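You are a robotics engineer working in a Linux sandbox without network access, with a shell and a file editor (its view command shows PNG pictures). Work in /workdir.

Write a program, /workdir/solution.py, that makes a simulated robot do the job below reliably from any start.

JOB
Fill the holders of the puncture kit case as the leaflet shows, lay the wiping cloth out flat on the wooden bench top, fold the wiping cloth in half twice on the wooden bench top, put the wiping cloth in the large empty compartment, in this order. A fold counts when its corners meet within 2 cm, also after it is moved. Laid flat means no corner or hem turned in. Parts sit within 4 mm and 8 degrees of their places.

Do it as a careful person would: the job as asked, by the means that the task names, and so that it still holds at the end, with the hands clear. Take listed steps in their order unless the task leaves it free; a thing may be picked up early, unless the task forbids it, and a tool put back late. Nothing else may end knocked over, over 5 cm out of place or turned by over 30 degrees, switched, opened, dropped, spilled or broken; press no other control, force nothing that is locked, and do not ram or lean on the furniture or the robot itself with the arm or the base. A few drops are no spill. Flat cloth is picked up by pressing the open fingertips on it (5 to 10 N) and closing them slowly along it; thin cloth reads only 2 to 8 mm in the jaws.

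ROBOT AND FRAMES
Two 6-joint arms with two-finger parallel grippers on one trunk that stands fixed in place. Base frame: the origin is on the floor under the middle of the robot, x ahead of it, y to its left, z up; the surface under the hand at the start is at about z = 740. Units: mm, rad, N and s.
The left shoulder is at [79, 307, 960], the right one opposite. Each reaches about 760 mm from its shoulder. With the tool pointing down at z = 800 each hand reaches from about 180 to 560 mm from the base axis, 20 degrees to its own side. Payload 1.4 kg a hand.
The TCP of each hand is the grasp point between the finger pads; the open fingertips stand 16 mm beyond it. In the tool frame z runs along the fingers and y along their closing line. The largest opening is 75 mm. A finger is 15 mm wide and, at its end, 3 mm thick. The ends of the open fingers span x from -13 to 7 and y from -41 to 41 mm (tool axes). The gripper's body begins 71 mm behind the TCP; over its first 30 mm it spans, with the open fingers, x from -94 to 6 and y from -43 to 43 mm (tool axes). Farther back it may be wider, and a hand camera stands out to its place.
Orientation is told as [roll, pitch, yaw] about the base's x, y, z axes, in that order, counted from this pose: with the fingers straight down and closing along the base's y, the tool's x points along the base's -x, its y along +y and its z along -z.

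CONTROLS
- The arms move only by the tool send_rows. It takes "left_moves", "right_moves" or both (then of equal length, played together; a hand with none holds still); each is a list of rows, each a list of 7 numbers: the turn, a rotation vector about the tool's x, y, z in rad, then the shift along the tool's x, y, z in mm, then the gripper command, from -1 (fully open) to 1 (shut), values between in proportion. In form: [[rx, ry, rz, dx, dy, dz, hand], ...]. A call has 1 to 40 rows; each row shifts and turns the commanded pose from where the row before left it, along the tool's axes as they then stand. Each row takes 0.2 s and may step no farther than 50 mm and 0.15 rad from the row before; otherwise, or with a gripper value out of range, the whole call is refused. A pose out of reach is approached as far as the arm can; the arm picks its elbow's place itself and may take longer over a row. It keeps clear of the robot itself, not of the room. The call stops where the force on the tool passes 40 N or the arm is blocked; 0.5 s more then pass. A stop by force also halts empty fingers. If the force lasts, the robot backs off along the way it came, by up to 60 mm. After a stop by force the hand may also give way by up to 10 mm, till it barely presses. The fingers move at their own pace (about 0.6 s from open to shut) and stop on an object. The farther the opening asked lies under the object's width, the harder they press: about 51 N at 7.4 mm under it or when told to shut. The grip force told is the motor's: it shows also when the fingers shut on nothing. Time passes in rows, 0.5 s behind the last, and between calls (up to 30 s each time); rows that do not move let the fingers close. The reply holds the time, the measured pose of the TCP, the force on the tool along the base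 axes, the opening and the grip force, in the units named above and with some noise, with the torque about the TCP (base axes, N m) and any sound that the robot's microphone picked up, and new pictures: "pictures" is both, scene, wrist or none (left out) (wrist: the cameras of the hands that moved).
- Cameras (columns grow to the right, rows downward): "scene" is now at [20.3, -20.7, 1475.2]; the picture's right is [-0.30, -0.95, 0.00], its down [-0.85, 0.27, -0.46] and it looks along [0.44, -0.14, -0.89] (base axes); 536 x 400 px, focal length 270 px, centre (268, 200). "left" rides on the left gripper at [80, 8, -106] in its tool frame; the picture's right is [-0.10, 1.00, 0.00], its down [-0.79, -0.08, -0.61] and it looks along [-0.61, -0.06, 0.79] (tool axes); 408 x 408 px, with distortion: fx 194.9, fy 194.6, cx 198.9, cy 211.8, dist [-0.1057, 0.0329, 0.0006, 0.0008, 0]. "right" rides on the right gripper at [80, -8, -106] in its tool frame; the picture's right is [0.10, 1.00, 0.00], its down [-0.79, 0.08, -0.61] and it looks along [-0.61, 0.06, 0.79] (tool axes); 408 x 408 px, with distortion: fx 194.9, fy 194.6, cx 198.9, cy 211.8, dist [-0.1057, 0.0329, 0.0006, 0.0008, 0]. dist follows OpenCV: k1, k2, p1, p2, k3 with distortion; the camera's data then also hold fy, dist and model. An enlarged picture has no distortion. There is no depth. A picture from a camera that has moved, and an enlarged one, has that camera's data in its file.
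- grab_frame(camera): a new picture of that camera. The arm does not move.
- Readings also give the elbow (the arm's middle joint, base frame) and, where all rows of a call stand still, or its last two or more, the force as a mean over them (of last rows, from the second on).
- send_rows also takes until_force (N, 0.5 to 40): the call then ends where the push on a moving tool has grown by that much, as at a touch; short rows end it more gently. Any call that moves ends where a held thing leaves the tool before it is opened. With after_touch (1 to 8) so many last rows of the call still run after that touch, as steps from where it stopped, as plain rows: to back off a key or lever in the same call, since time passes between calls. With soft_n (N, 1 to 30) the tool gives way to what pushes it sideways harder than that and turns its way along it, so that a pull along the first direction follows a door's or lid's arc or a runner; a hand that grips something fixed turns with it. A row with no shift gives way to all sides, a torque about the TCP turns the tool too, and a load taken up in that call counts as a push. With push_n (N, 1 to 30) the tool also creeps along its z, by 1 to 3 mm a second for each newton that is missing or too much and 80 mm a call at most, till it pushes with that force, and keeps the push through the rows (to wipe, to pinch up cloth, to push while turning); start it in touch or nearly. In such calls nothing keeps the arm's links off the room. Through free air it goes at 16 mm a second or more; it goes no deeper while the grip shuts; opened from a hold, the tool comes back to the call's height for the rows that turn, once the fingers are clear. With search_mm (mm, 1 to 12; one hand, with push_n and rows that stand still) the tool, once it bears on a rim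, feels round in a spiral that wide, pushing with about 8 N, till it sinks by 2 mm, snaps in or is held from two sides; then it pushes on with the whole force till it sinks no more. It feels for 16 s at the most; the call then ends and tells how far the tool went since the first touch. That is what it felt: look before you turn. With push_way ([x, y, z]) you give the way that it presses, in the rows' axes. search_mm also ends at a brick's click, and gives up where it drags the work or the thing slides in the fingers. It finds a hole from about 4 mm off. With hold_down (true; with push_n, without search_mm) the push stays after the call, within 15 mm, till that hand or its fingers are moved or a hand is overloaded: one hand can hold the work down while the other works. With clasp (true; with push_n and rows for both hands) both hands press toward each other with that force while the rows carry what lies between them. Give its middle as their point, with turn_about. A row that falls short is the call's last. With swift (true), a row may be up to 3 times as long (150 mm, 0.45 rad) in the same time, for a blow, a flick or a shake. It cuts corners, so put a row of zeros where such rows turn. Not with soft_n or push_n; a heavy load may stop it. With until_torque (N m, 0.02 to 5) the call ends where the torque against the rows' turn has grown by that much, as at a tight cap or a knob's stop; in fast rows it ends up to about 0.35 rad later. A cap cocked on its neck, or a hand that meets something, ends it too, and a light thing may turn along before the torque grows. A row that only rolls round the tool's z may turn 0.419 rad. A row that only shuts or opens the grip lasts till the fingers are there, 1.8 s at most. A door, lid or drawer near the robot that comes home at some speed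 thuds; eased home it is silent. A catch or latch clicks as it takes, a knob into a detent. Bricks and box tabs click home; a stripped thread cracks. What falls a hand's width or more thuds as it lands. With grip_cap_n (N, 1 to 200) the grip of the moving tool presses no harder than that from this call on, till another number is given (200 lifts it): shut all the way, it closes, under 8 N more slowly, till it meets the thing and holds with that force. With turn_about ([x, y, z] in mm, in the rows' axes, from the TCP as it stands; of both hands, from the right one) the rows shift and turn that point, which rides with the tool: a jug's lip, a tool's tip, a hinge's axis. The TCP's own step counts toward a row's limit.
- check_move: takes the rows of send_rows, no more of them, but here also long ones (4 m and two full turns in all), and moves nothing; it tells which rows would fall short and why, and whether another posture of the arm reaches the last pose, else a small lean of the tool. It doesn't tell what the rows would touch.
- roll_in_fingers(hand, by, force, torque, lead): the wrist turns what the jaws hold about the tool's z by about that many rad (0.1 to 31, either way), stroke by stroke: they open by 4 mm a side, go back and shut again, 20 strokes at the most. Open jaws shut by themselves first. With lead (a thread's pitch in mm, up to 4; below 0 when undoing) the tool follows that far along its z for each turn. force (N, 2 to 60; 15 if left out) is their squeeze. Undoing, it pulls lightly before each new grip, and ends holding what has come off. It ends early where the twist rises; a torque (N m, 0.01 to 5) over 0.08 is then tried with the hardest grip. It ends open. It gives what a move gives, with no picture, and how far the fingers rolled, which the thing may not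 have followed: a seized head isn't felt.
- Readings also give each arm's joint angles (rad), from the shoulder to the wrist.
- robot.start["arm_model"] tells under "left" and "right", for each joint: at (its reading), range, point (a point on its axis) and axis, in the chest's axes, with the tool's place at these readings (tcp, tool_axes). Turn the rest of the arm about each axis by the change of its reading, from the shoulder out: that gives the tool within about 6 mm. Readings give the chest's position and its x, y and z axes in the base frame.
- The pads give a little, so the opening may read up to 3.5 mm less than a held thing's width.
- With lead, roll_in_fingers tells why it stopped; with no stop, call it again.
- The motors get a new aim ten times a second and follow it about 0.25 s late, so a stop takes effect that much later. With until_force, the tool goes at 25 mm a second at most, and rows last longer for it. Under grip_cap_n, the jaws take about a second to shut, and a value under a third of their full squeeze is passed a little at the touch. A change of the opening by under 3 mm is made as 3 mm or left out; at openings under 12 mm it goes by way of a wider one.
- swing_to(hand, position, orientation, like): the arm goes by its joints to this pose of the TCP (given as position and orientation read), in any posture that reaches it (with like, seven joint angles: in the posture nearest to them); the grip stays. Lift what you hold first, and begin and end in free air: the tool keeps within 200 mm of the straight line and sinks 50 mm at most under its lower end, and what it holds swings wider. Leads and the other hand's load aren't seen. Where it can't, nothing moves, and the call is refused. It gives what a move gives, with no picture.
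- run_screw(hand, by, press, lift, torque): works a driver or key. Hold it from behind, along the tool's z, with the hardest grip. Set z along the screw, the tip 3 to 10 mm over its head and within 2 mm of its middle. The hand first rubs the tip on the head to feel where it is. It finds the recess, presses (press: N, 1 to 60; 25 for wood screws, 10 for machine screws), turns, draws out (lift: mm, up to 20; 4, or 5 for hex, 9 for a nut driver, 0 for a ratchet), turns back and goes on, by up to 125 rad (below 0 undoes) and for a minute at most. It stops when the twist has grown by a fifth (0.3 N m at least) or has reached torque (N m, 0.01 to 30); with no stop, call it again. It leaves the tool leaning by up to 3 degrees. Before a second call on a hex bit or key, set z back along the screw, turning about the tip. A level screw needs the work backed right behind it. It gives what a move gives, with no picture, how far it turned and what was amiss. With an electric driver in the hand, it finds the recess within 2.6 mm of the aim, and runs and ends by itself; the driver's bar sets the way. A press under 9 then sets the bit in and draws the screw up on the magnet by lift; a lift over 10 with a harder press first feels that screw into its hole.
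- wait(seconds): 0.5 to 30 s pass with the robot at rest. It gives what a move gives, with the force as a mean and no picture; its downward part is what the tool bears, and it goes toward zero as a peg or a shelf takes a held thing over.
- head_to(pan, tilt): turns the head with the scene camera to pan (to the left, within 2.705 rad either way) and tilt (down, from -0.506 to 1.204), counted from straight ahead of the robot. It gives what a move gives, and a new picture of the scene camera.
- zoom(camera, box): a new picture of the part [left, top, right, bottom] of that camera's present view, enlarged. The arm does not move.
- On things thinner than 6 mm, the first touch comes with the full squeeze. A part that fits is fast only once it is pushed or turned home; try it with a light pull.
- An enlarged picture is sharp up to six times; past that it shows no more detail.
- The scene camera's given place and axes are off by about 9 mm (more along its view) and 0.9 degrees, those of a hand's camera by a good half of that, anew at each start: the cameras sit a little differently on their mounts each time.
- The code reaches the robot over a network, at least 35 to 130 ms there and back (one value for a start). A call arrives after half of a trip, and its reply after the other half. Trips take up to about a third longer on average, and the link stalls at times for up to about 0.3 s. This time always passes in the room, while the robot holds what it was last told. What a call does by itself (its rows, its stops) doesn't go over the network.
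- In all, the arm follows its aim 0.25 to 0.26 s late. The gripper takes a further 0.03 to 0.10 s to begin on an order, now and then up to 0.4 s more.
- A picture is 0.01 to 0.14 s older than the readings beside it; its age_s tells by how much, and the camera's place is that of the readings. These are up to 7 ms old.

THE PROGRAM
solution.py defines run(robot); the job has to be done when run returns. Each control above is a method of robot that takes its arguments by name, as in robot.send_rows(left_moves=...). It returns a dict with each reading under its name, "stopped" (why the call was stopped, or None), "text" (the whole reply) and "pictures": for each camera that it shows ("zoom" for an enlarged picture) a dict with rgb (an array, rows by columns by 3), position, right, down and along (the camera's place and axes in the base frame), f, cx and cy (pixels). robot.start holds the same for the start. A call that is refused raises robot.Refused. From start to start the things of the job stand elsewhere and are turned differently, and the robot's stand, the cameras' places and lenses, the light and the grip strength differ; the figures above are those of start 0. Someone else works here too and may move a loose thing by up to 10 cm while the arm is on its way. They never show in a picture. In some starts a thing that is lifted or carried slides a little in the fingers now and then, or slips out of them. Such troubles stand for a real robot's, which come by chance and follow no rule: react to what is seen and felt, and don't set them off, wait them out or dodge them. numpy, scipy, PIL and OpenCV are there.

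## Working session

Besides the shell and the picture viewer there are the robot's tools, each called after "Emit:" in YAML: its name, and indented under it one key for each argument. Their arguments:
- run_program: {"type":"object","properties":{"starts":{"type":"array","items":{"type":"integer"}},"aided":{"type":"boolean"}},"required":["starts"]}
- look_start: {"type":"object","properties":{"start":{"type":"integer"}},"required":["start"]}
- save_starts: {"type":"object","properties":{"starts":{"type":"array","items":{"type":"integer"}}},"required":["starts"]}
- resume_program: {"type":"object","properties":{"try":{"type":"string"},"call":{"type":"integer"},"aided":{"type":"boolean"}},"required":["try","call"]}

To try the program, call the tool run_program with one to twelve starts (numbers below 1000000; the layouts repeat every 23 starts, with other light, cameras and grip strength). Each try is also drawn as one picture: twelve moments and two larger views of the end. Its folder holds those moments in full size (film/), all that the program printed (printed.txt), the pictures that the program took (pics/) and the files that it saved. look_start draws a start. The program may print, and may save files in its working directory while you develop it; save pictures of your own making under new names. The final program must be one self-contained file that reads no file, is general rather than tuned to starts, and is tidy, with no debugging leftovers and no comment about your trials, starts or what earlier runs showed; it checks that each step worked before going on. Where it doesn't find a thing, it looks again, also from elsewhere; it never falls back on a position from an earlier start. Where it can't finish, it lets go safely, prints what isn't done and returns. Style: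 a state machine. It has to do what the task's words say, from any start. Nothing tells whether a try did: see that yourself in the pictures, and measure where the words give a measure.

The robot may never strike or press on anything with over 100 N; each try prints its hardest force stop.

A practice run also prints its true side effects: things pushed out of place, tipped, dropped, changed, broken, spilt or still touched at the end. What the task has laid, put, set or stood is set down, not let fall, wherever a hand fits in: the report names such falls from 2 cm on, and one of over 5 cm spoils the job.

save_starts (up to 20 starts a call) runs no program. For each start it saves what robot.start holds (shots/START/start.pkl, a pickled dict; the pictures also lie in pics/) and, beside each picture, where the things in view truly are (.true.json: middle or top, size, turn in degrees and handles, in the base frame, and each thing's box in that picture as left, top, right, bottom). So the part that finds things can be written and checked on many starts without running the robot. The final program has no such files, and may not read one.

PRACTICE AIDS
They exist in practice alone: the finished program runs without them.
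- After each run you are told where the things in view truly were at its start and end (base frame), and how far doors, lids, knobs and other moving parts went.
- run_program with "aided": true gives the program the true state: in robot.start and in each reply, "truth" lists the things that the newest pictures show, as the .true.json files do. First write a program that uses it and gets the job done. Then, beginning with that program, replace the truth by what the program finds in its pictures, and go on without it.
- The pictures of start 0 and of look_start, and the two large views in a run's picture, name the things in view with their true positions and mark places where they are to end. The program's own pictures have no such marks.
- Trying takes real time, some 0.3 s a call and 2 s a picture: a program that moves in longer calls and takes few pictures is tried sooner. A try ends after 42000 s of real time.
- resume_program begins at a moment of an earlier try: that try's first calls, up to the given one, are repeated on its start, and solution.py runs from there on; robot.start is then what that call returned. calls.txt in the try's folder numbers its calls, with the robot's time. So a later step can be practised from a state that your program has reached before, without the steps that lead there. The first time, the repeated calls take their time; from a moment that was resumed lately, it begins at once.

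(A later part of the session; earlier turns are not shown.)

View /workdir/tmp/m.png

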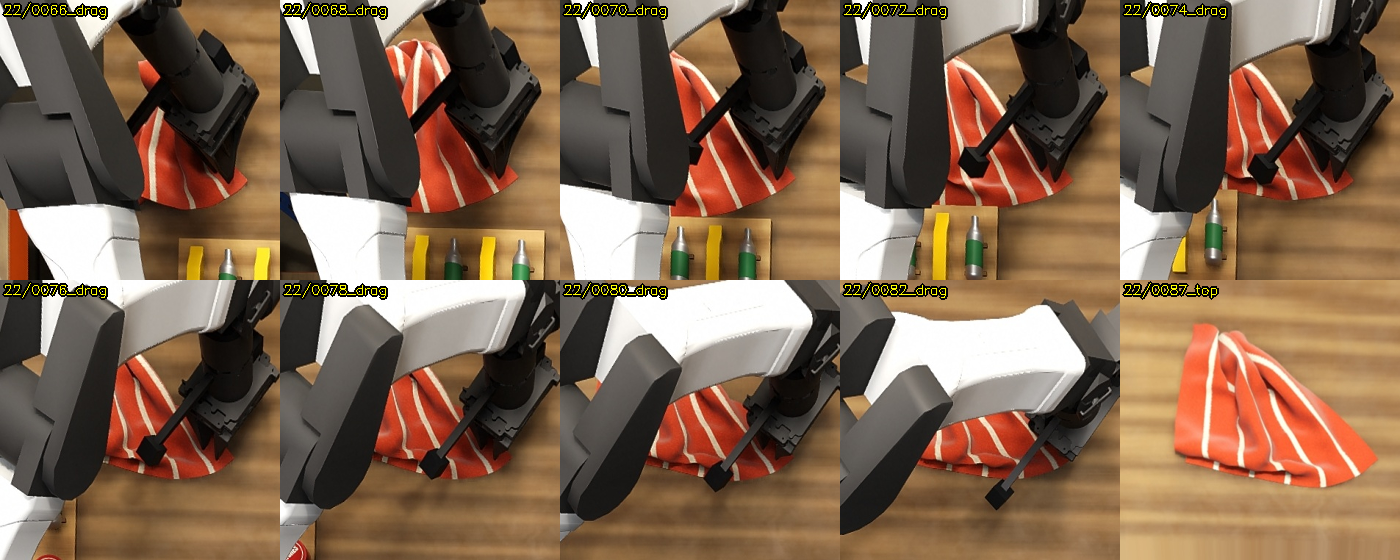

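```bash
cd /workdir && wc -l src/* && cat dev/j.sh && cat src/85_clothhands.py src/87_clothwork.py
```

```text
   104 src/00_head.py
   140 src/10_arm.py
   214 src/20_view.py
   138 src/30_case.py
    42 src/35_board.py
   236 src/40_parts.py
   160 src/50_cloth.py
    69 src/55_layout.py
   132 src/60_calib.py
   250 src/70_rig.py
   113 src/80_job.py
   114 src/82_planner.py
   363 src/83_filler.py
   212 src/85_clothhands.py
   212 src/87_clothwork.py
   108 src/90_machine.py
  2607 total
#!/bin/bash
# j.sh "variant dict args" [job pkl [experiment.py]]  : debug build of the whole job
cd /workdir; echo "def VARIANT(r): return dict($1)" > tmp/v.py
echo "_JOB=[]" >> tmp/v.py; for f in $2; do echo "_JOB.append('$(base64 -w0 $f)')" >> tmp/v.py; done
dev/build.sh tmp/v.py dev/e11.py $3


Grip = namedtuple("Grip", "cost tool yaw tilt")


class ClothHands:
    """Pinches the cloth with one hand or both, carries it and lays it down."""
    PRESS = 8.5

    def __init__(self, rig):
        self.rig, self.grips, self.room = rig, {}, 12

    def holds(self, hand):
        return hand in self.grips and 1.0 < self.rig.width(hand) < 16

    # Postures

    def _reaches(self, hand, T):
        return reach_margin(hand, T) > -0.1 and self.rig.margin(hand, T, 15) > 0.08

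    def _choices(self, options):
        """Choices of a grip for each hand with which the arms stay apart, the best first."""
        for grips in sorted(product(*options.values()), key=lambda grips: sum(grip.cost for grip in grips)):
            choice = dict(zip(options, grips))
            tools = [choice[hand].tool for hand in HANDS if hand in choice]
            readings = map(self.rig.calibration.reading_for, HANDS, tools)
            if len(tools) == 1 or arms_gap(*tools) > self.room and arms_gap(*readings) > self.room + 2:
                yield choice

    def _upright(self, hand, place, yaw):
        """Postures with both fingertips on the bench, the least tilted first."""
        for tilt in sorted(np.arange(-0.48, 0.81, 0.08), key=abs):
            T = tips_pose(place, yaw, tilt)
            if self._reaches(hand, T) and self._reaches(hand, shifted(T, EZ * 30)):
                yield Grip(3 * tilt ** 2 + 0.1 * abs(wrap(yaw - bearing(hand, place))), T, yaw, tilt)

    def _pinching(self, hand, place, across, freedom, skew):
        for off, flip in product(np.unique(np.linspace(-freedom, freedom, 7)), (-1, 1)):
            yaw = wrap(heading(across) + off + flip * np.pi / 2)
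            for grip in self._upright(hand, place, yaw + skew):
                yield grip._replace(cost=grip.cost + abs(off), yaw=yaw)

    def _holding(self, hand, grip, place, turn, lean):
        """Postures with the fingertips at a place; they cost the more, the farther they are from the lean asked for."""
        yaw = grip.yaw + turn
        best_tilt, best_sway = grip.tilt + lean @ level(yaw), lean @ level(yaw + np.pi / 2)
        tilts = best_tilt + np.arange(-0.3, 0.9, 0.1)
        for tilt in tilts[(tilts > -0.52) & (tilts < min(0.8 + (place[2] - BENCH_Z) / 200, 1.2))]:
            for sway in sorted(np.arange(-1.0, 1.05, 0.1), key=lambda sway: abs(sway - best_sway)):
                T = tips_pose(place, yaw, tilt, sway)
                if self._reaches(hand, T) and over_bench(T) > 6:
                    yield Grip(2 * (tilt - best_tilt) ** 2 + (sway - best_sway) ** 2, T, yaw, tilt)
                    break

    def _station(self, grips, places, turn=0.0, lean=0 * EZ):
        return next(self._choices({hand: list(self._holding(hand, grips[hand], place, turn, lean))
                                   for hand, place in places.items()}), None)

    def plan(self, places, across, freedom=0.0, stations=(), skews=(0.0, 0.0)):
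        """The best grips at places that close about along a direction and can be taken through stations, or None.

        Where the cloth lies askew, so does the grip, and it is turned straight on the way to the first station.
        """
        options = {hand: list(self._pinching(hand, places[hand], across, freedom, skew)) for hand, skew in zip(places, skews)}
        for self.room in (40, 12):
            tried = Counter()
            for grips in self._choices(options):
                facing = tuple(level(grip.yaw) @ np.cross(EZ, across) > 0 for grip in grips.values())
                tried[facing] += 1
                if tried[facing] in (1, 4, 12) and all(self._station(grips, *station) for station in stations):
                    return grips
        return None

    def _track(self, path):
        """A hand and its postures for as much of a path as fingertips can follow on the bench."""
        tracks = [(hand, list(takewhile(bool, (next(self._upright(hand, place, yaw), None) for place in path))))
                  for hand in HANDS for yaw in bearing(hand, path[0]) + np.arange(-0.75, 0.8, 0.25)]
        return max(tracks, key=lambda track: len(track[1]) - max((grip.cost for grip in track[1]), default=0) / 3)

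    # Moves

    def hover(self, cloth, grips, opening=40.0, sight=70):
        """Bring the open fingers over their grips; gives these as the hands' own cameras place them."""
        rig = self.rig
        if grips is None:
            raise Setback("the cloth is out of reach")
        rig.jaws.update(dict.fromkeys(grips, opening))
        rise = max(28, *(BENCH_Z + 140 - apply(grip.tool, CAMERA)[2] for grip in grips.values()))
        self._approach({hand: shifted(grip.tool, EZ * rise) for hand, grip in grips.items()})
        sighted = {}
        for hand, grip in grips.items():
            shift = cloth.shift_in(rig.look(hand), at_height(apply(grip.tool, TIPS), cloth.grid[0, 0, 2]), sight)
            if shift is None:
                raise Setback("the cloth is not where it was seen")
            sighted[hand] = grip._replace(tool=shifted(grip.tool, shift))
        return sighted

    def _press(self, tools, force):
        """Set the fingertips down at poses, with a force or none; gives the poses that the hands then aim at."""
        rig = self.rig
        rig.go({hand: [shifted(T, EZ * 9)] for hand, T in tools.items()}, 70)
        for hand, T in tools.items():
            rig.ease(hand, shifted(T, EZ * 7 * (force > 0)), 1.5 if force else 0.8)
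        aims = {hand: pressing(hand, T, force) if force else rig.aimed(hand) for hand, T in tools.items()}
        rig.go({hand: [T] for hand, T in aims.items()}, 50, rest=1, loaded=True)
        for hand in tools: trace_hand(rig, hand)
        return aims

    def stroke(self, cloth, path, opening, sight):
        """Draw the cloth along a path under the fingertips, which leaves no crease in it; False if no hand gets there."""
        hand, track = self._track(path)
        if len(track) < 2:
            return False
        self._press({hand: self.hover(cloth, {hand: track[0]}, opening, sight)[hand].tool}, 4.5)
        trace("stroke", hand, len(track), len(path), track[0].yaw, [round(g.tilt, 2) for g in track])
        self.rig.move({hand: [pressing(hand, grip.tool, 4.5) for grip in track[1:]]}, 70, rest=1, loaded=True)
        trace_hand(self.rig, hand)
        self.rig.move({hand: [shifted(self.rig.at(hand), EZ * rise) for rise in (3, 25)]}, 70)
        return True

    def pinch(self, grips, press=PRESS, draw=None, toward=0 * EZ):
        """Shut the fingers and lift them a little. Flat cloth has to be pressed on for that; a ridge does not.

        Where other layers may lie under the place, it is first drawn off them. Where layers must not shift,
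        the fingers shut toward the one that pins them down.
        """
        rig, tools = self.rig, {hand: grip.tool for hand, grip in grips.items()}
        openings = dict(rig.jaws)
        for force in (press, 1.6 * press):
            rig.jaws.update({hand: openings[hand] for hand in tools})
            aims = self._press(tools, force)
            if draw is not None:
                tools, draw = {hand: shifted(T, draw) for hand, T in tools.items()}, None
                aims = {hand: pressing(hand, T, force) for hand, T in tools.items()}
                rig.move({hand: [T] for hand, T in aims.items()}, 50, rest=1, loaded=True)
            ways = {hand: toward * (openings[hand] / 2 - 2) for hand in tools}
            rig.work_jaws(0.0, {hand: shifted(T, ways[hand]) for hand, T in aims.items()}, grip_cap_n=200)
            rig.move({hand: [shifted(T, ways[hand] + EZ * 8)] for hand, T in tools.items()}, 70)
            self.grips.update(grips)
            for hand in tools: trace("pinch", hand, grips[hand].yaw, grips[hand].tilt, rig.width(hand))
            tools = {hand: T for hand, T in tools.items() if not self.holds(hand)}
            if not tools:
                return
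        raise Setback("the fingers did not get hold of the cloth")

    def take_edge(self, cloth, hand, place, inward, stations):
        """Take a folded edge with all its layers: one finger pins them at a place, and the other closes in from outside."""
        grips = self.plan({hand: place - inward * 18}, inward, 0.0, stations)
        self.pinch(self.hover(cloth, grips, 40, 150), 4.0, toward=inward)
        tc(self.rig, "gripped")
< truncated lines 209-221 >
...self, stations, speed=100.0):
        """Take the held places through stations: a point for each hand, how far the hands have turned, and which
        way and how far the fingers lean."""
        choices = [self._station(self.grips, *station) for station in stations]
        if None in choices:
            raise Setback("the cloth cannot be taken there")
        while choices:
            paths = {hand: [choice[hand].tool for choice in choices] for hand in self.grips}
            stopped = self.rig.move(paths, speed, loaded=len(paths) > 1)
            if not all(self.holds(hand) for hand in paths):
                raise Setback("the cloth slipped from the fingers")
            misses = sum(np.linalg.norm(np.array(path) - self.rig.at(hand), axis=(1, 2)) for hand, path in paths.items())
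            choices = choices[misses.argmin() + 1:] if stopped else []

    def set_down(self, toward):
        """Lower whatever is still held, drawing it out toward a place, and let go."""
        empty = [hand for hand in self.grips if not self.holds(hand)]
        for hand in empty:
            del self.grips[hand]
            self.rig.set_jaws(hand, 44.0)
            self.rig.park(hand)
        tips = {hand: apply(self.rig.at(hand), TIPS) for hand in self.grips}
        if tips:
            way = toward - np.mean(list(tips.values()), 0)
            for share in np.array([1, 0.5, 0]) * min(-way[2] / 120, 1):
                station = {hand: at_height(tip + way * share, BENCH_Z + 10) for hand, tip in tips.items()}, 0.0
                if self._station(self.grips, *station):
                    self.carry([station])
                    break
            self.let_go(0 * way)

    def let_go(self, onward, opening=44.0, smooth=False):
        """Open the fingers and rise. To smooth the pinched place out, upright fingers press on it as they open."""
        rig = self.rig
        tools = {hand: rig.at(hand) for hand in self.grips}
        starts, ends, aims = dict(tools), {}, {}
        for hand, T in tools.items():
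            if smooth and abs(T[2, 1]) < 0.15:
                T = shifted(T, EZ * (BENCH_Z + 2 + 5.5 * abs(T[2, 0]) - apply(T, TIPS)[2]))
                ends[hand] = shifted(T, onward * opening / 2)
                starts[hand], aims[hand] = (pressing(hand, held, V.get("unpress", 6.0)) for held in (T, ends[hand]))
            else:
                aims[hand] = ends[hand] = shifted(T, onward * 8 + EZ * abs(T[2, 1]) * opening / 2)
        rig.move({hand: [T] for hand, T in starts.items()}, 50, loaded=True)
        rig.work_jaws(opening, aims)
        for hand in tools: trace_hand(rig, hand)
        self.grips = {}
        middle = np.mean([T[:3, 3] for T in ends.values()], 0)
        rig.move({hand: [T, shifted(T, EZ * 22), self._aside(hand, shifted(T, EZ * 22), unit(T[:3, 3] - middle) * 60)]
                  for hand, T in ends.items()}, 80)


class ClothWork:
    """Spreads, folds and stows the cloth, on the free strip of bench beside the parts board."""

    def __init__(self, rig, board):
        self.rig, self.hands, self.board = rig, ClothHands(rig), board
        self.y = min(0.0, apply(board, rectangle(BOARD_HALF))[:, 1].min() - CLOTH_SIDE / 2 - 35)
        self.lays = self.strokes = self.sense = 0

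    def point(self, x, aside, height):
        return np.array([x, self.y + aside, BENCH_Z + height])

    def look(self):
        self.rig.park(*HANDS)
        for pan, tilt in HEAD_POSES:
            covered = spot_cloth(self.rig.turn_head(pan, tilt))
            if covered is not None:
                cloth = ClothMap(self.rig.zoom_on(covered[::5], 75), covered.mean(0))
                if cloth.area > 8000:
                    trace_cloth(cloth)
                    return cloth
        raise Setback("the cloth was not found")

    def off_board(self, points):
        """How far points are from the parts board."""
        return outside(self.board, BOARD_HALF, points).min()

    # Spreading

    def spread(self):
        """One step toward a flat cloth; True once it is flat."""
        cloth = self.look()
        if cloth.unevenness < V.get("even", 1) + 0.08 * max(self.lays - 1, 0) and self.off_board(cloth.outline) > 0:
            return True
        if cloth.area > 0.84 * CLOTH_SIDE ** 2 and self.strokes < 2:
            self.strokes += 1
            self._smooth(cloth)
            return False
        hems = [hem for hem in cloth.hems() if hem.flaws < 3]
        trace("hems", [(round(h.flaws, 1), round(h.outward[0], 1)) for h in hems])
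        hems.sort(key=lambda hem: hem.flaws + (0.15 + 0.4 * self.sense) * hem.outward[0] + 1.5 * hem.outward[1] ** 4)
        if not any(self._lay(cloth, hem) for hem in hems[:3]) and not self._drag(cloth):
            self._pull(cloth)
        return False

    def _smooth(self, cloth):
        """Draw the cloth away from its most uneven side, which then trails flat."""
        def roughness(k):
            before, side, after = (cloth.sides[(k + step) % 4] for step in (-1, 0, 1))
            drawn_in = CLOTH_SIDE - min(before.length, after.length)
            return side.sag + drawn_in + 10 * self.sense * side.outward[0] - 6 * side.turns.sum()

        side = cloth.sides[max(range(4), key=roughness) - 2]
        way = side.outward * min(75, self.off_board(side.points + side.outward * 75) + 70)
        start = side.middle - side.outward * 35
        trace("CLOTH smooth", way)
        self.hands.stroke(cloth, [start, start + way], 30.0, 150)

    def _drag(self, cloth):
        """Slide the heap by its near right corner round the board and onto the strip; False if there is no such way."""
        inner = cloth.points[(cloth.depth[cloth.mask] > 24) & (outside(self.board, BOARD_HALF, cloth.points) > 30)]
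        if not len(inner):
            return False
        start, goal = at_height(inner[(inner @ level(-0.7 * np.pi)).argmax()], BENCH_Z), self.point(370, -145, 0)
        beyond = apply(self.board, rectangle(BOARD_HALF))[:, 0].max() + 40
        bend = self.point(beyond, 130, 0) if start[1] > self.y + 150 else (start + goal) / 2
        path = [*np.linspace(start, bend, 3, False), *np.linspace(bend, goal, 6)]
        return start[1] > goal[1] + 60 and self.hands.stroke(cloth, path, 20.0, 70)

    def _pull(self, cloth):
        """Drag the cloth by one corner, so that a hem trails straight behind it."""
        way, self.sense, self.strokes = level(-0.75 * np.pi), 0, 0
        for corner in sorted(cloth.corners, key=lambda k: -cloth.outline[k] @ way - 25 * min(cloth.turns[k], 1.4)):
            tip = cloth.outline[corner]
            outward = unit(tip - cloth.points[np.linalg.norm(cloth.points - tip, axis=1) < 45].mean(0))
            place = cloth.hold_near(tip, outward, V.get("deep0", 24))
            place[2] += (BOARD_TOP - BENCH_Z) * (self.off_board(place) < 12)
            plans = []
            for hand in HANDS:
                trail = self._trailing(hand, place)
                grips = self.hands.plan({hand: place}, outward, 1.2, trail)
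                if grips:
                    plans.append((grips[hand].cost + trail[-1][0][hand][1] / 100, grips, trail))
            if plans:
                _, grips, trail = min(plans, key=itemgetter(0))
                self.hands.pinch(self.hands.hover(cloth, grips))
                self.hands.carry(trail)
                self.hands.let_go(-EY, smooth=V.get("smooth0", True))
                return
        raise Setback("no corner of the cloth is within reach")

    def _trailing(self, hand, start):
        """Stations that draw the cloth out behind a corner; where there is no run-up, it is first lifted back."""
        goal = self.point(370, -125, 0)
        goal[1] = max(goal[1], ARM_BASE[hand][1] - 540)
        high = V.get('high', 45)
        path = [start + (goal - start) * 0.15 + EZ * high, start + (goal - start) * 0.5 + EZ * high, goal + EZ * 20, goal + EZ * 8]
        if np.linalg.norm(goal - start) < 200:
            path[:1] = [goal + [40, 100, 200], goal + [60, 270, 280], goal + [40, 200, 120]]
        return [({hand: point}, 0.0) for point in path]

    def _lay(self, cloth, hem):
        """Hang the cloth up by the ends of a hem and draw it out over the bench, if the hands can do that."""
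        places, skews, span = {}, [], min(len(hem.points) + 20, CLOTH_SIDE)
        for hand in HANDS:
            corner, skew = hem.end_for(hand)
            outward = rot(EZ * skew) @ hem.outward
            places[hand] = cloth.hold_near(corner, outward, V.get("deep1", 28), V.get("side1", 19))
            span -= abs(np.cross(places[hand] - corner, outward)[2]) + 2
            skews.append(skew)
        sense, draw, apart = np.sign(hem.outward[0]), hem.outward * 15, places["left"] - places["right"]
        trace("CLOTH lay", skews, span, np.linalg.norm(apart), hem.flaws)
        stations = self._draping({hand: place + draw for hand, place in places.items()}, np.cross(unit(apart), EZ) * sense,
                                 CLOTH_SIDE - 42, self.point(400 + 120 * sense, 0, 0), EX * sense,
                                 np.linalg.norm(apart) - span, 60, ((18, 24), (0, 6)))
        if self.off_board(list(places.values())) < 30 or np.linalg.norm(places["left"] - places["right"]) < 120:
            return False
        grips = self.hands.plan(places, hem.outward, 0.0, [stations[2], stations[-2]], skews)
        if grips:
            self.lays, self.strokes, self.sense = self.lays + 1, 0, sense
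            self.hands.pinch(self.hands.hover(cloth, grips), draw=draw)
            self._drape(stations)
            self.hands.let_go(EX * sense, smooth=V.get("smooth1", True))
        return bool(grips)

    @staticmethod
    def _draping(places, facing, length, end, onward, slack=2, slide=55, ending=((0, 8),)):
        """Stations that hang so long a cloth up from some places, turn it to face onward, and draw it out to an end."""
        start, turn = np.mean(list(places.values()), 0), wrap(heading(onward) - heading(facing))
        top = end - onward * (length + slide) + EZ * (length + 30)
        rising = [(start + EZ * length * 0.5, 0), (at_height((2 * start + top) / 3, top[2]), turn / 3), (top, turn)]
        slope = [(-length * rest - slide * lag, length * rest + 8) for rest, lag in ((1, 0.85), (0.85, 0.4), (0.5, 0.15), (0.15, 0))]
        sinking = [(end + onward * ahead + EZ * height, turn) for ahead, height in (*slope, *ending)]
        offsets = {hand: place - start - unit(place - start) * slack / 2 for hand, place in places.items()}
        return [({hand: middle + rot(EZ * turned) @ offset for hand, offset in offsets.items()}, turned)
                for middle, turned in rising + sinking]

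    def _drape(self, stations):
        self.hands.carry(stations[:3])
        self.rig.robot.wait(seconds=1.0)
        trace_hang(self.rig)
        self.hands.carry(stations[3:])

    # Folding

    def fold_once(self):
        """Lift the cloth by the line that halves it, so that its halves hang together, and lay it down crease first."""
        cloth, length = self.look(), CLOTH_SIDE / 2 - 18
        right, left = cloth.box.reshape(2, 2, 3).mean(1)
        along = unit(left - right)
        places, facing = {"left": left - along * 15, "right": right + along * 15}, np.cross(EZ, along)
        stations = self._draping(places, facing, length, self.point(378, -20, 0), -EX)
        stations[-4:] = [(*station, EX * lean * V.get("sway1", 0.9)) for station, lean in zip(stations[-4:], (0.3, 0.7, 1, 1))]
        self.hands.pinch(self.hands.hover(cloth, self.hands.plan(places, facing, 0.0, stations[2::5]), sight=180))
        self._drape(stations)
        tc(self.rig, "laid")
        self.hands.let_go(-EX, 20)

    def fold_twice(self):
        """Take one end of the crease, where both layers are joined, and swing it round onto the other end."""
        cloth, hand = self.look(), "right"
        right, left = cloth.box[[0, 3]]
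        along = unit(left - right)
        inward = np.cross(along, EZ)
        start, end = right + along * 22 + inward * 20, left - along * V.get("short", 13) + inward * V.get("in2", 20) + EZ * 10
        stations = self._swinging(hand, start, end)
        self.hands.take_edge(cloth, hand, start, inward, stations[3::3])
        self.hands.carry(stations[:6], 80)
        self.rig.robot.wait(seconds=0.5)
        trace_wide(self.rig, hand)
        shift = cloth.shift_in(self.rig.look(hand), left, 55)
        self.hands.carry(self._swinging(hand, start, end + (0 if shift is None else shift))[6:], 60)
        tc(self.rig, "laid")
        self.hands.let_go(-inward, 20)

    @staticmethod
    def _swinging(hand, start, end):
        """Stations on a half circle that leans over the cloth's open side, so that the free corners trail into place."""
        stations = []
        for turn, rise, slack, sway in ((0, 0.26, 0, 0), (0.17, 0.6, 8, 0), (0.8, 0.84, 14, 0), (1.57, 0.84, 15, 0), (2.1, 0.77, 13, 0.2),
                                        (2.53, 0.6, 9, 0.4), (2.83, 0.4, 5, 0.6), (3.02, 0.2, 2, 0.8), (3.1, 0.1, 0, 0.9), (np.pi, 0.02, 0, 0.9)):
            outward = level(heading(start - end) + turn)
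            way = (outward * np.cos(rise) + EZ * np.sin(rise)) * (np.linalg.norm(end - start) / 2 - slack)
            stations.append(({hand: (start + end) / 2 + way}, turn, outward * rise + np.cross(outward, EZ) * sway))
        return stations

    def stow(self):
        """Draw the folded cloth by its closed corner over the case's wall and along the compartment's diagonal."""
        cloth, hand = self.look(), "right"
        crease = cloth.side_facing(-EY)
        held = cloth.box[0] - crease.outward * V.get("deep3", 24) + crease.along * V.get("along3", 24)
        case = self.rig.calibration.case()
        middle, way = apply(case, [COMPARTMENT_X, 0, CASE_FLOOR]), unit(case[:3, 0] - case[:3, 1] * np.sign(case[1, 1]))
        stations = self._towing(hand, held, unit(crease.outward - crease.along), middle + way * V.get("end3", 76), way)
        self.hands.take_edge(cloth, hand, held, -crease.outward, stations[::3])
        self.hands.carry(stations, 80)
        self.hands.let_go(0 * way, 30)

    @staticmethod
    def _towing(hand, start, facing, end, way):
        """Stations on a curve that ends along a way; the hand turns just as the trailing cloth does, so it is not twisted."""
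        gate = end - way * 200
        bend = gate - way * 110
        path = [(1 - t) ** 2 * start + 2 * t * (1 - t) * bend + t ** 2 * gate for t in np.linspace(0, 1, 61)]
        path += list(np.linspace(gate, end, 61)[1:])
        tail, turns = start - facing * 125, []
        for point in path:
            tail = point - unit(point - tail) * 125
            turns.append(wrap(heading(point - tail) - heading(facing)))
        heights = np.interp(range(len(path)), (0, 40, 60, 100, 120), (12, 25, 50, 45, 8))
        return [({hand: point + EZ * height}, turn) for point, height, turn in zip(path, heights, turns)][10::10]
```

```bash
cd /workdir && cat src/90_machine.py src/50_cloth.py src/55_layout.py
```

```text
class Job:
    """The state machine. A state is a method that does a step, checks it and gives the next state."""
    PATIENCE = 12  # setbacks that a state may have
    STEPS = ("filling the holders", "laying the cloth flat", "the first fold", "the second fold", "stowing the cloth")

    def __init__(self, robot):
        self.rig = Rig(robot)
        self.bench = Bench(self.rig)
        self.filler = Filler(self.rig, self.bench)
        self.cloth = self.home = None
        self.uncalibrated = list(HANDS)
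        self.done = 0  # of the steps
        self.visits, self.setbacks = Counter(), Counter()

    def run(self, state=None):
        state = state or self.find_case
        while state is not None:
            trace_state(self, state)
            self.visits[state.__name__] += 1
            try:
                state = state()
            except (Setback, self.rig.robot.Refused) as setback:
                trace("SETBACK", setback)
                state = self.recover(state)

    def recover(self, state):
        """Put down what is held; gives the state to go on with, or None once this one has failed too often."""
        self.setbacks[state.__name__] += 1
        for _ in range(3):
            try:
                self.filler.put_back()
                if self.cloth:
                    self.cloth.hands.set_down(self.cloth.point(370, -100, 0))
                break
            except (Setback, self.rig.robot.Refused) as setback:
                trace("SETBACK again", setback)
        if self.setbacks[state.__name__] > self.PATIENCE:
            return None
        return {self.calibrate: self.find_case, self.pick: self.survey, self.place: self.survey,
                self.fold_once: self.spread, self.fold_twice: None, self.stow: None}.get(state, state)

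    # The states

    def find_case(self):
        self.rig.park(*HANDS)
        self.bench.find_case()
        self.bench.sight_case("scene", self.bench.view_holders())
        return self.calibrate

    def calibrate(self):
        while self.uncalibrated:
            self.bench.calibrate(self.uncalibrated[0])
            self.rig.park(self.uncalibrated.pop(0))
        return self.survey

    def survey(self):
        self.filler.survey()
        if not self.filler.choose():
            self.done = 1
            return self.make_room
        lack = 265 - apply(self.rig.calibration.case(), [[RING_X, y, 0] for y, _ in RINGS])[:, 0].min()
        if lack > 35:
            self._slide(self.rig.calibration.case()[:3, 3] + EX * lack)
            return self.survey
        return self.pick

    def _slide(self, goal):
        if self.home is None:
            self.home = self.rig.calibration.case()[:3, 3]
        self.bench.slide_case(goal)

    def pick(self):
        self.filler.pick()
        return self.place

    def place(self):
        self.filler.place()
        return self.survey

    def make_room(self):
        self.cloth = ClothWork(self.rig, self.filler.layout.board)
        self._slide([400, self.cloth.y - 380 - 150 * abs(self.rig.calibration.case()[1, 0])])
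        return self.spread

    def spread(self):
        if self.cloth.spread():
            self.done = 2
            return self.fold_once
        return self.spread if self.visits["spread"] < V.get("tries", 30) else None

    def fold_once(self):
        self.cloth.fold_once()
        return self.fold_twice

    def fold_twice(self):
        self.cloth.fold_twice()
        return self.stow

    def stow(self):
        self.cloth.stow()
        return self.restore

    def restore(self):
        self.bench.slide_case(self.home)
        self.rig.park(*HANDS)
        trace_end(self)


# ----------------------------------------------------------------------------- the cloth

CLOTH_SIDE = 276.0


def cloth_mask(rgb, seen, pitch, least=0.19):
    """The red cloth with its white stripes and its sheen, in a top view."""
    redness, warmth = hues(rgb)
    red = morph((redness > least + 0.8 * np.maximum(warmth, 0.1)) & seen, cv2.MORPH_OPEN, 1)
    if not red.any():
        return red
    red &= rgb[..., 0] > 0.3 * np.median(rgb[red, 0])
    sheen = (redness > 0.08 + 1.1 * np.abs(warmth)) & (rgb[..., 0] > 0.8 * np.median(rgb[red, 0]))
    red |= sheen & seen & morph(red, cv2.MORPH_DILATE, 16 / pitch)
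    return ndimage.binary_fill_holes(morph(red, cv2.MORPH_CLOSE, 9 / pitch))


def spot_cloth(view):
    """The points of the bench that the cloth covers in a wide view, or None."""
    pitch = 4.0
    grid = level_grid((500, -100), 720, pitch, BENCH_Z)
    pixels = view.project(grid)
    seen = view.shows(pixels) & (np.abs(grid[..., 0] - 500) < 400)
    mask = morph(cloth_mask(sample(view.rgb, pixels), seen, pitch, 0.09), cv2.MORPH_CLOSE, 16 / pitch)
    mask = largest(morph(mask, cv2.MORPH_OPEN, 24 / pitch))
    return grid[mask] if mask.sum() * pitch ** 2 > 6000 else None


class Hem:
    """The stretch of the cloth's outline from one corner to another, anticlockwise."""

    def __init__(self, cloth, first, last):
        count = len(cloth.outline)
        self.points = cloth.outline[(first + np.arange((last - first) % count + 1)) % count]
        self.ends = self.points[[0, -1]]
        self.middle = self.ends.mean(0)
        self.length = np.linalg.norm(self.ends[1] - self.ends[0])
        self.along = unit(self.ends[1] - self.ends[0])
        self.outward = np.cross(self.along, EZ)
        self.sag = np.abs((self.points - self.middle) @ self.outward).max()
        self.turns = cloth.turns[[first, last]]

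    @property
    def flaws(self):
        """About zero for a whole, straight hem between sharp corners."""
        return (abs(self.length - CLOTH_SIDE + 4) / 30 + self.sag / 20
                + np.maximum(1.35 - self.turns, 0).sum() * 1.5)

    @property
    def line(self):
        """The straight line through its middle stretch, as (a, b, c) with a x + b y + c = 0."""
        parts = np.array_split(self.points, 8)
        first, last = (at_height(np.concatenate(part).mean(0), 1) for part in (parts[1:4], parts[4:7]))
        return np.cross(first, last)

    def end_for(self, hand):
        """The corner on a hand's side, and how far the hem is askew there."""
        sense = 1 if self.along[1] * SIDE[hand] < 0 else -1
        points = self.points[::sense][:46]
        return points[0], wrap(heading(sense * (points[-1] - points[len(points) // 6])) - heading(self.along))


class ClothMap:
    """The cloth as seen from above, on a grid of millimetres."""

    def __init__(self, view, centre, half=300, z=BENCH_Z + 2):
        self.view = view
        self.grid = level_grid(np.round(centre[:2]), half, 1.0, z)
        pixels = view.project(self.grid)
        self.seen = view.shows(pixels)
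        self.rgb = sample(view.smooth, pixels)
        self.red = cloth_mask(self.rgb, self.seen, 1.0)
        self.mask = largest(self.red)
        self.points = self.grid[self.mask]
        self.area = len(self.points)

    @cached_property
    def outline(self):
        """Points a millimetre apart, anticlockwise."""
        cells = cv2.findContours(self.mask.astype(np.uint8), cv2.RETR_EXTERNAL, cv2.CHAIN_APPROX_NONE)[0][0][:, 0]
        ring = ndimage.gaussian_filter1d(self.grid[cells[:, 1], cells[:, 0]], 1.5, axis=0, mode="wrap")
        run = np.r_[0, np.cumsum(np.linalg.norm(np.diff(ring, axis=0), axis=1))]
        return np.stack([np.interp(np.arange(run[-1]), run, ring[:, k]) for k in range(3)], 1)

    @cached_property
    def turns(self):
        ahead = np.roll(self.outline, -22, axis=0) - self.outline
        return wrap(heading(ahead.T) - heading(np.roll(ahead, 22, axis=0).T))

    @cached_property
    def corners(self):
        """Places along the outline where it turns sharply."""
        highest = ndimage.maximum_filter1d(self.turns, 51, mode="wrap")
        return np.nonzero((self.turns == highest) & (self.turns > 0.5))[0]

    @cached_property
    def depth(self):
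        """How far each cell lies inside the outline; negative outside."""
        return ndimage.distance_transform_edt(self.mask) - ndimage.distance_transform_edt(~self.mask)

    def depth_at(self, points):
        return sample(self.depth.astype(np.float32), (points - self.grid[0, 0])[..., 1::-1])

    def hold_near(self, point, outward, depth, around=16):
        """The nearest place for a fingertip that has so much cloth ahead of it and some on all sides."""
        near = self.points[np.linalg.norm(self.points - point, axis=1) < depth + 50]
        lack = np.maximum(around - self.depth_at(near), 0) + np.maximum(-self.depth_at(near + outward * depth), 0)
        return near[(np.linalg.norm(near - point, axis=1) + 5 * lack).argmin()]

    def hems(self):
        return [Hem(self, first, last) for first in self.corners for last in self.corners if first != last]

    @cached_property
    def sides(self):
        """The four sides of a roughly rectangular outline."""
        yaw = np.radians(cv2.minAreaRect(self.outline[:, :2].astype(np.float32))[2])
        tips = [(self.outline @ (rot(EZ * (yaw + np.pi * (0.25 + k / 2))) @ EX)).argmax() for k in range(5)]
        return [Hem(self, first, last) for first, last in zip(tips, tips[1:])]

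    def side_facing(self, direction):
        return max(self.sides, key=lambda side: side.outward @ direction)

    @property
    def unevenness(self):
        """Under one where the cloth lies flat with no corner or hem turned in."""
        return max((1 - self.area / CLOTH_SIDE ** 2) / 0.045,
                   *((CLOTH_SIDE - side.length) / 18 for side in self.sides),
                   *(side.sag / 9 for side in self.sides),
                   *((1.5 - side.turns[0]) / 0.42 for side in self.sides))

    @cached_property
    def box(self):
        """Where the lines of the sides meet: near right, far right, far left and near left."""
        first = self.sides.index(self.side_facing(-EX))
        lines = [side.line for side in (self.sides * 3)[first:first + 5]]
        return np.array([at_height(point / point[2], self.grid[0, 0, 2]) for point in map(np.cross, lines, lines[1:])])

    def shift_in(self, view, point, radius):
        """How far a point appears shifted in another view, judged by the outline around it; None if that is not there."""
        local = ClothMap(view, point, radius + 15, self.grid[0, 0, 2])
        edge = (local.red ^ morph(local.red, cv2.MORPH_ERODE, 1)) & ndimage.binary_erosion(local.seen, iterations=6)
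        edge = local.grid[edge & (np.linalg.norm(local.grid - point, axis=-1) < radius)]
        if len(edge) < 20:
            return None
        edge = edge[::len(edge) // 200 + 1]
        shifts = level_grid((0, 0), 20, 2.0, 0.0).reshape(-1, 3)
        misses = np.minimum(np.abs(self.depth_at(edge[None] - shifts[:, None]) - 1), 5.0).mean(1)
        fit = np.r_[shifts[(misses + 0.05 * np.linalg.norm(shifts, axis=1)).argmin(), :2], 0, 0]
        modes = np.array(np.broadcast_arrays(EX, EY, np.cross(EZ, edge - point), edge - point))
        prior = np.diag(np.array([5, 5, 0.02, 0.03]) ** -2.0) * len(edge) / 4
        for _ in range(8):
            moved = edge - np.tensordot(fit, modes, 1)
            errors = self.depth_at(moved) - 1
            inward = sum(np.outer(self.depth_at(moved + 6 * e) - self.depth_at(moved - 6 * e), e) / 12 for e in (EX, EY))
            slopes, weights = (modes * inward).sum(-1), 1 / (1 + (errors / 2) ** 2)
            fit += np.linalg.solve(slopes * weights @ slopes.T + prior, slopes * weights @ errors - prior @ fit)
        trace("shift_in", fit * [1, 1, 57, 100], np.median(np.abs(errors)))
        return at_height(fit, 0) if np.median(np.abs(errors)) < 2.5 + 250 / radius else None


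# ----------------------------------------------------------------------------- what lies where

class Part:
    def __init__(self, kind, T, score=1.0):
        self.kind, self.pose, self.score = kind, T, score

    @property
    def place(self):
        return self.pose[:3, 3]


class Layout:
    """The things on the bench, as far as they have been seen."""

    def __init__(self, calibration):
        self.case = calibration.case
        self.board, self.parts, self.cloth = None, [], np.zeros((0, 3))

    def ground(self, points):
        """The height of the bench, the board or the case's floor under points."""
        heights = BENCH_Z + CASE_FLOOR * (outside(self.case(), CASE_HALF, points) < 0)
        if self.board is None:
            return heights
        return np.where(outside(self.board, BOARD_HALF, points) < 0, BOARD_TOP, heights)

    def on_pegs(self, points):
        """Whether any point is on the pegs between which the board holds cartridges."""
        return cKDTree(apply(self.board, BOARD_PEGS)[:, :2]).query(points[:, :2])[0].min() < 5

    def walls(self):
        return apply(self.case(), CASE_TOPS)

    def clutter(self, but=None):
        """Points on the loose things."""
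        return np.concatenate([self.cloth[::4] + EZ * 12] + [apply(p.pose, p.kind.cloud) for p in self.parts if p is not but])

    def is_flat_under(self, kind, T):
        if self.board is None or cKDTree(self.walls()[:, :2]).query(apply(T, kind.cloud)[:, :2])[0].min() < 5:
            return False
        return self.ground(T[:3, 3] + circle(12, 0, 8)).min() >= self.ground(apply(T, kind.cloud)).max()

    def find(self, view, kind, expected=None):
        """The parts of a kind that a view shows, the clearest first; or only the one near an expected pose."""
        found = []
        for pixel in blobs(view, kind, BENCH_Z + 18):
            spots = np.array([view.on_level(pixel, BENCH_Z + height) for height in (18, 55 if kind is GLUE else 18)])
            if 140 < spots[0, 0] < 720 and (expected is None or np.linalg.norm(spots - expected[:3, 3], axis=1).min() < 35):
                fits = [part for T in guesses(view, kind, pixel, self.ground) for part in self._fit(view, kind, T)]
                found += sorted(fits, key=lambda part: part.score)[-1:]
        if expected is not None:
            found += self._fit(view, kind, expected, 0.07)
        trace("fits", kind.name, np.array([p.score for p in found]), level=2)
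        found = sorted((part for part in found if part.score > 0.42), key=lambda part: -part.score)
        return [part for k, part in enumerate(found)
                if all(np.linalg.norm(part.place - p.place) > 0.9 * kind.width for p in found[:k])]

    def _fit(self, view, kind, T, favour=0.0):
        """Fits from a guess; the farther one leans, the less it is believed."""
        slant, rolls = 0.08 if kind is CARTRIDGE else 0.03, (0,)
        if not self.is_flat_under(kind, T):
            slant, rolls = 0.45, (0,) if kind.is_round or favour else (0, -0.6, 0.6)
        info, reaches = resting_info(T, slant, 5 + 10 * slant), CLOSE if favour else WIDE
        fits = [fit_part(view, kind, T @ pose(rot(EX * roll), 0), info, reaches) for roll in rolls]
        return [Part(kind, S, score * (1 + favour - 0.1 * np.linalg.norm(kind.lean(S)))) for S, score in fits]

    def seat(self, kind, number):
        return self.case() @ kind.seats[number]
```

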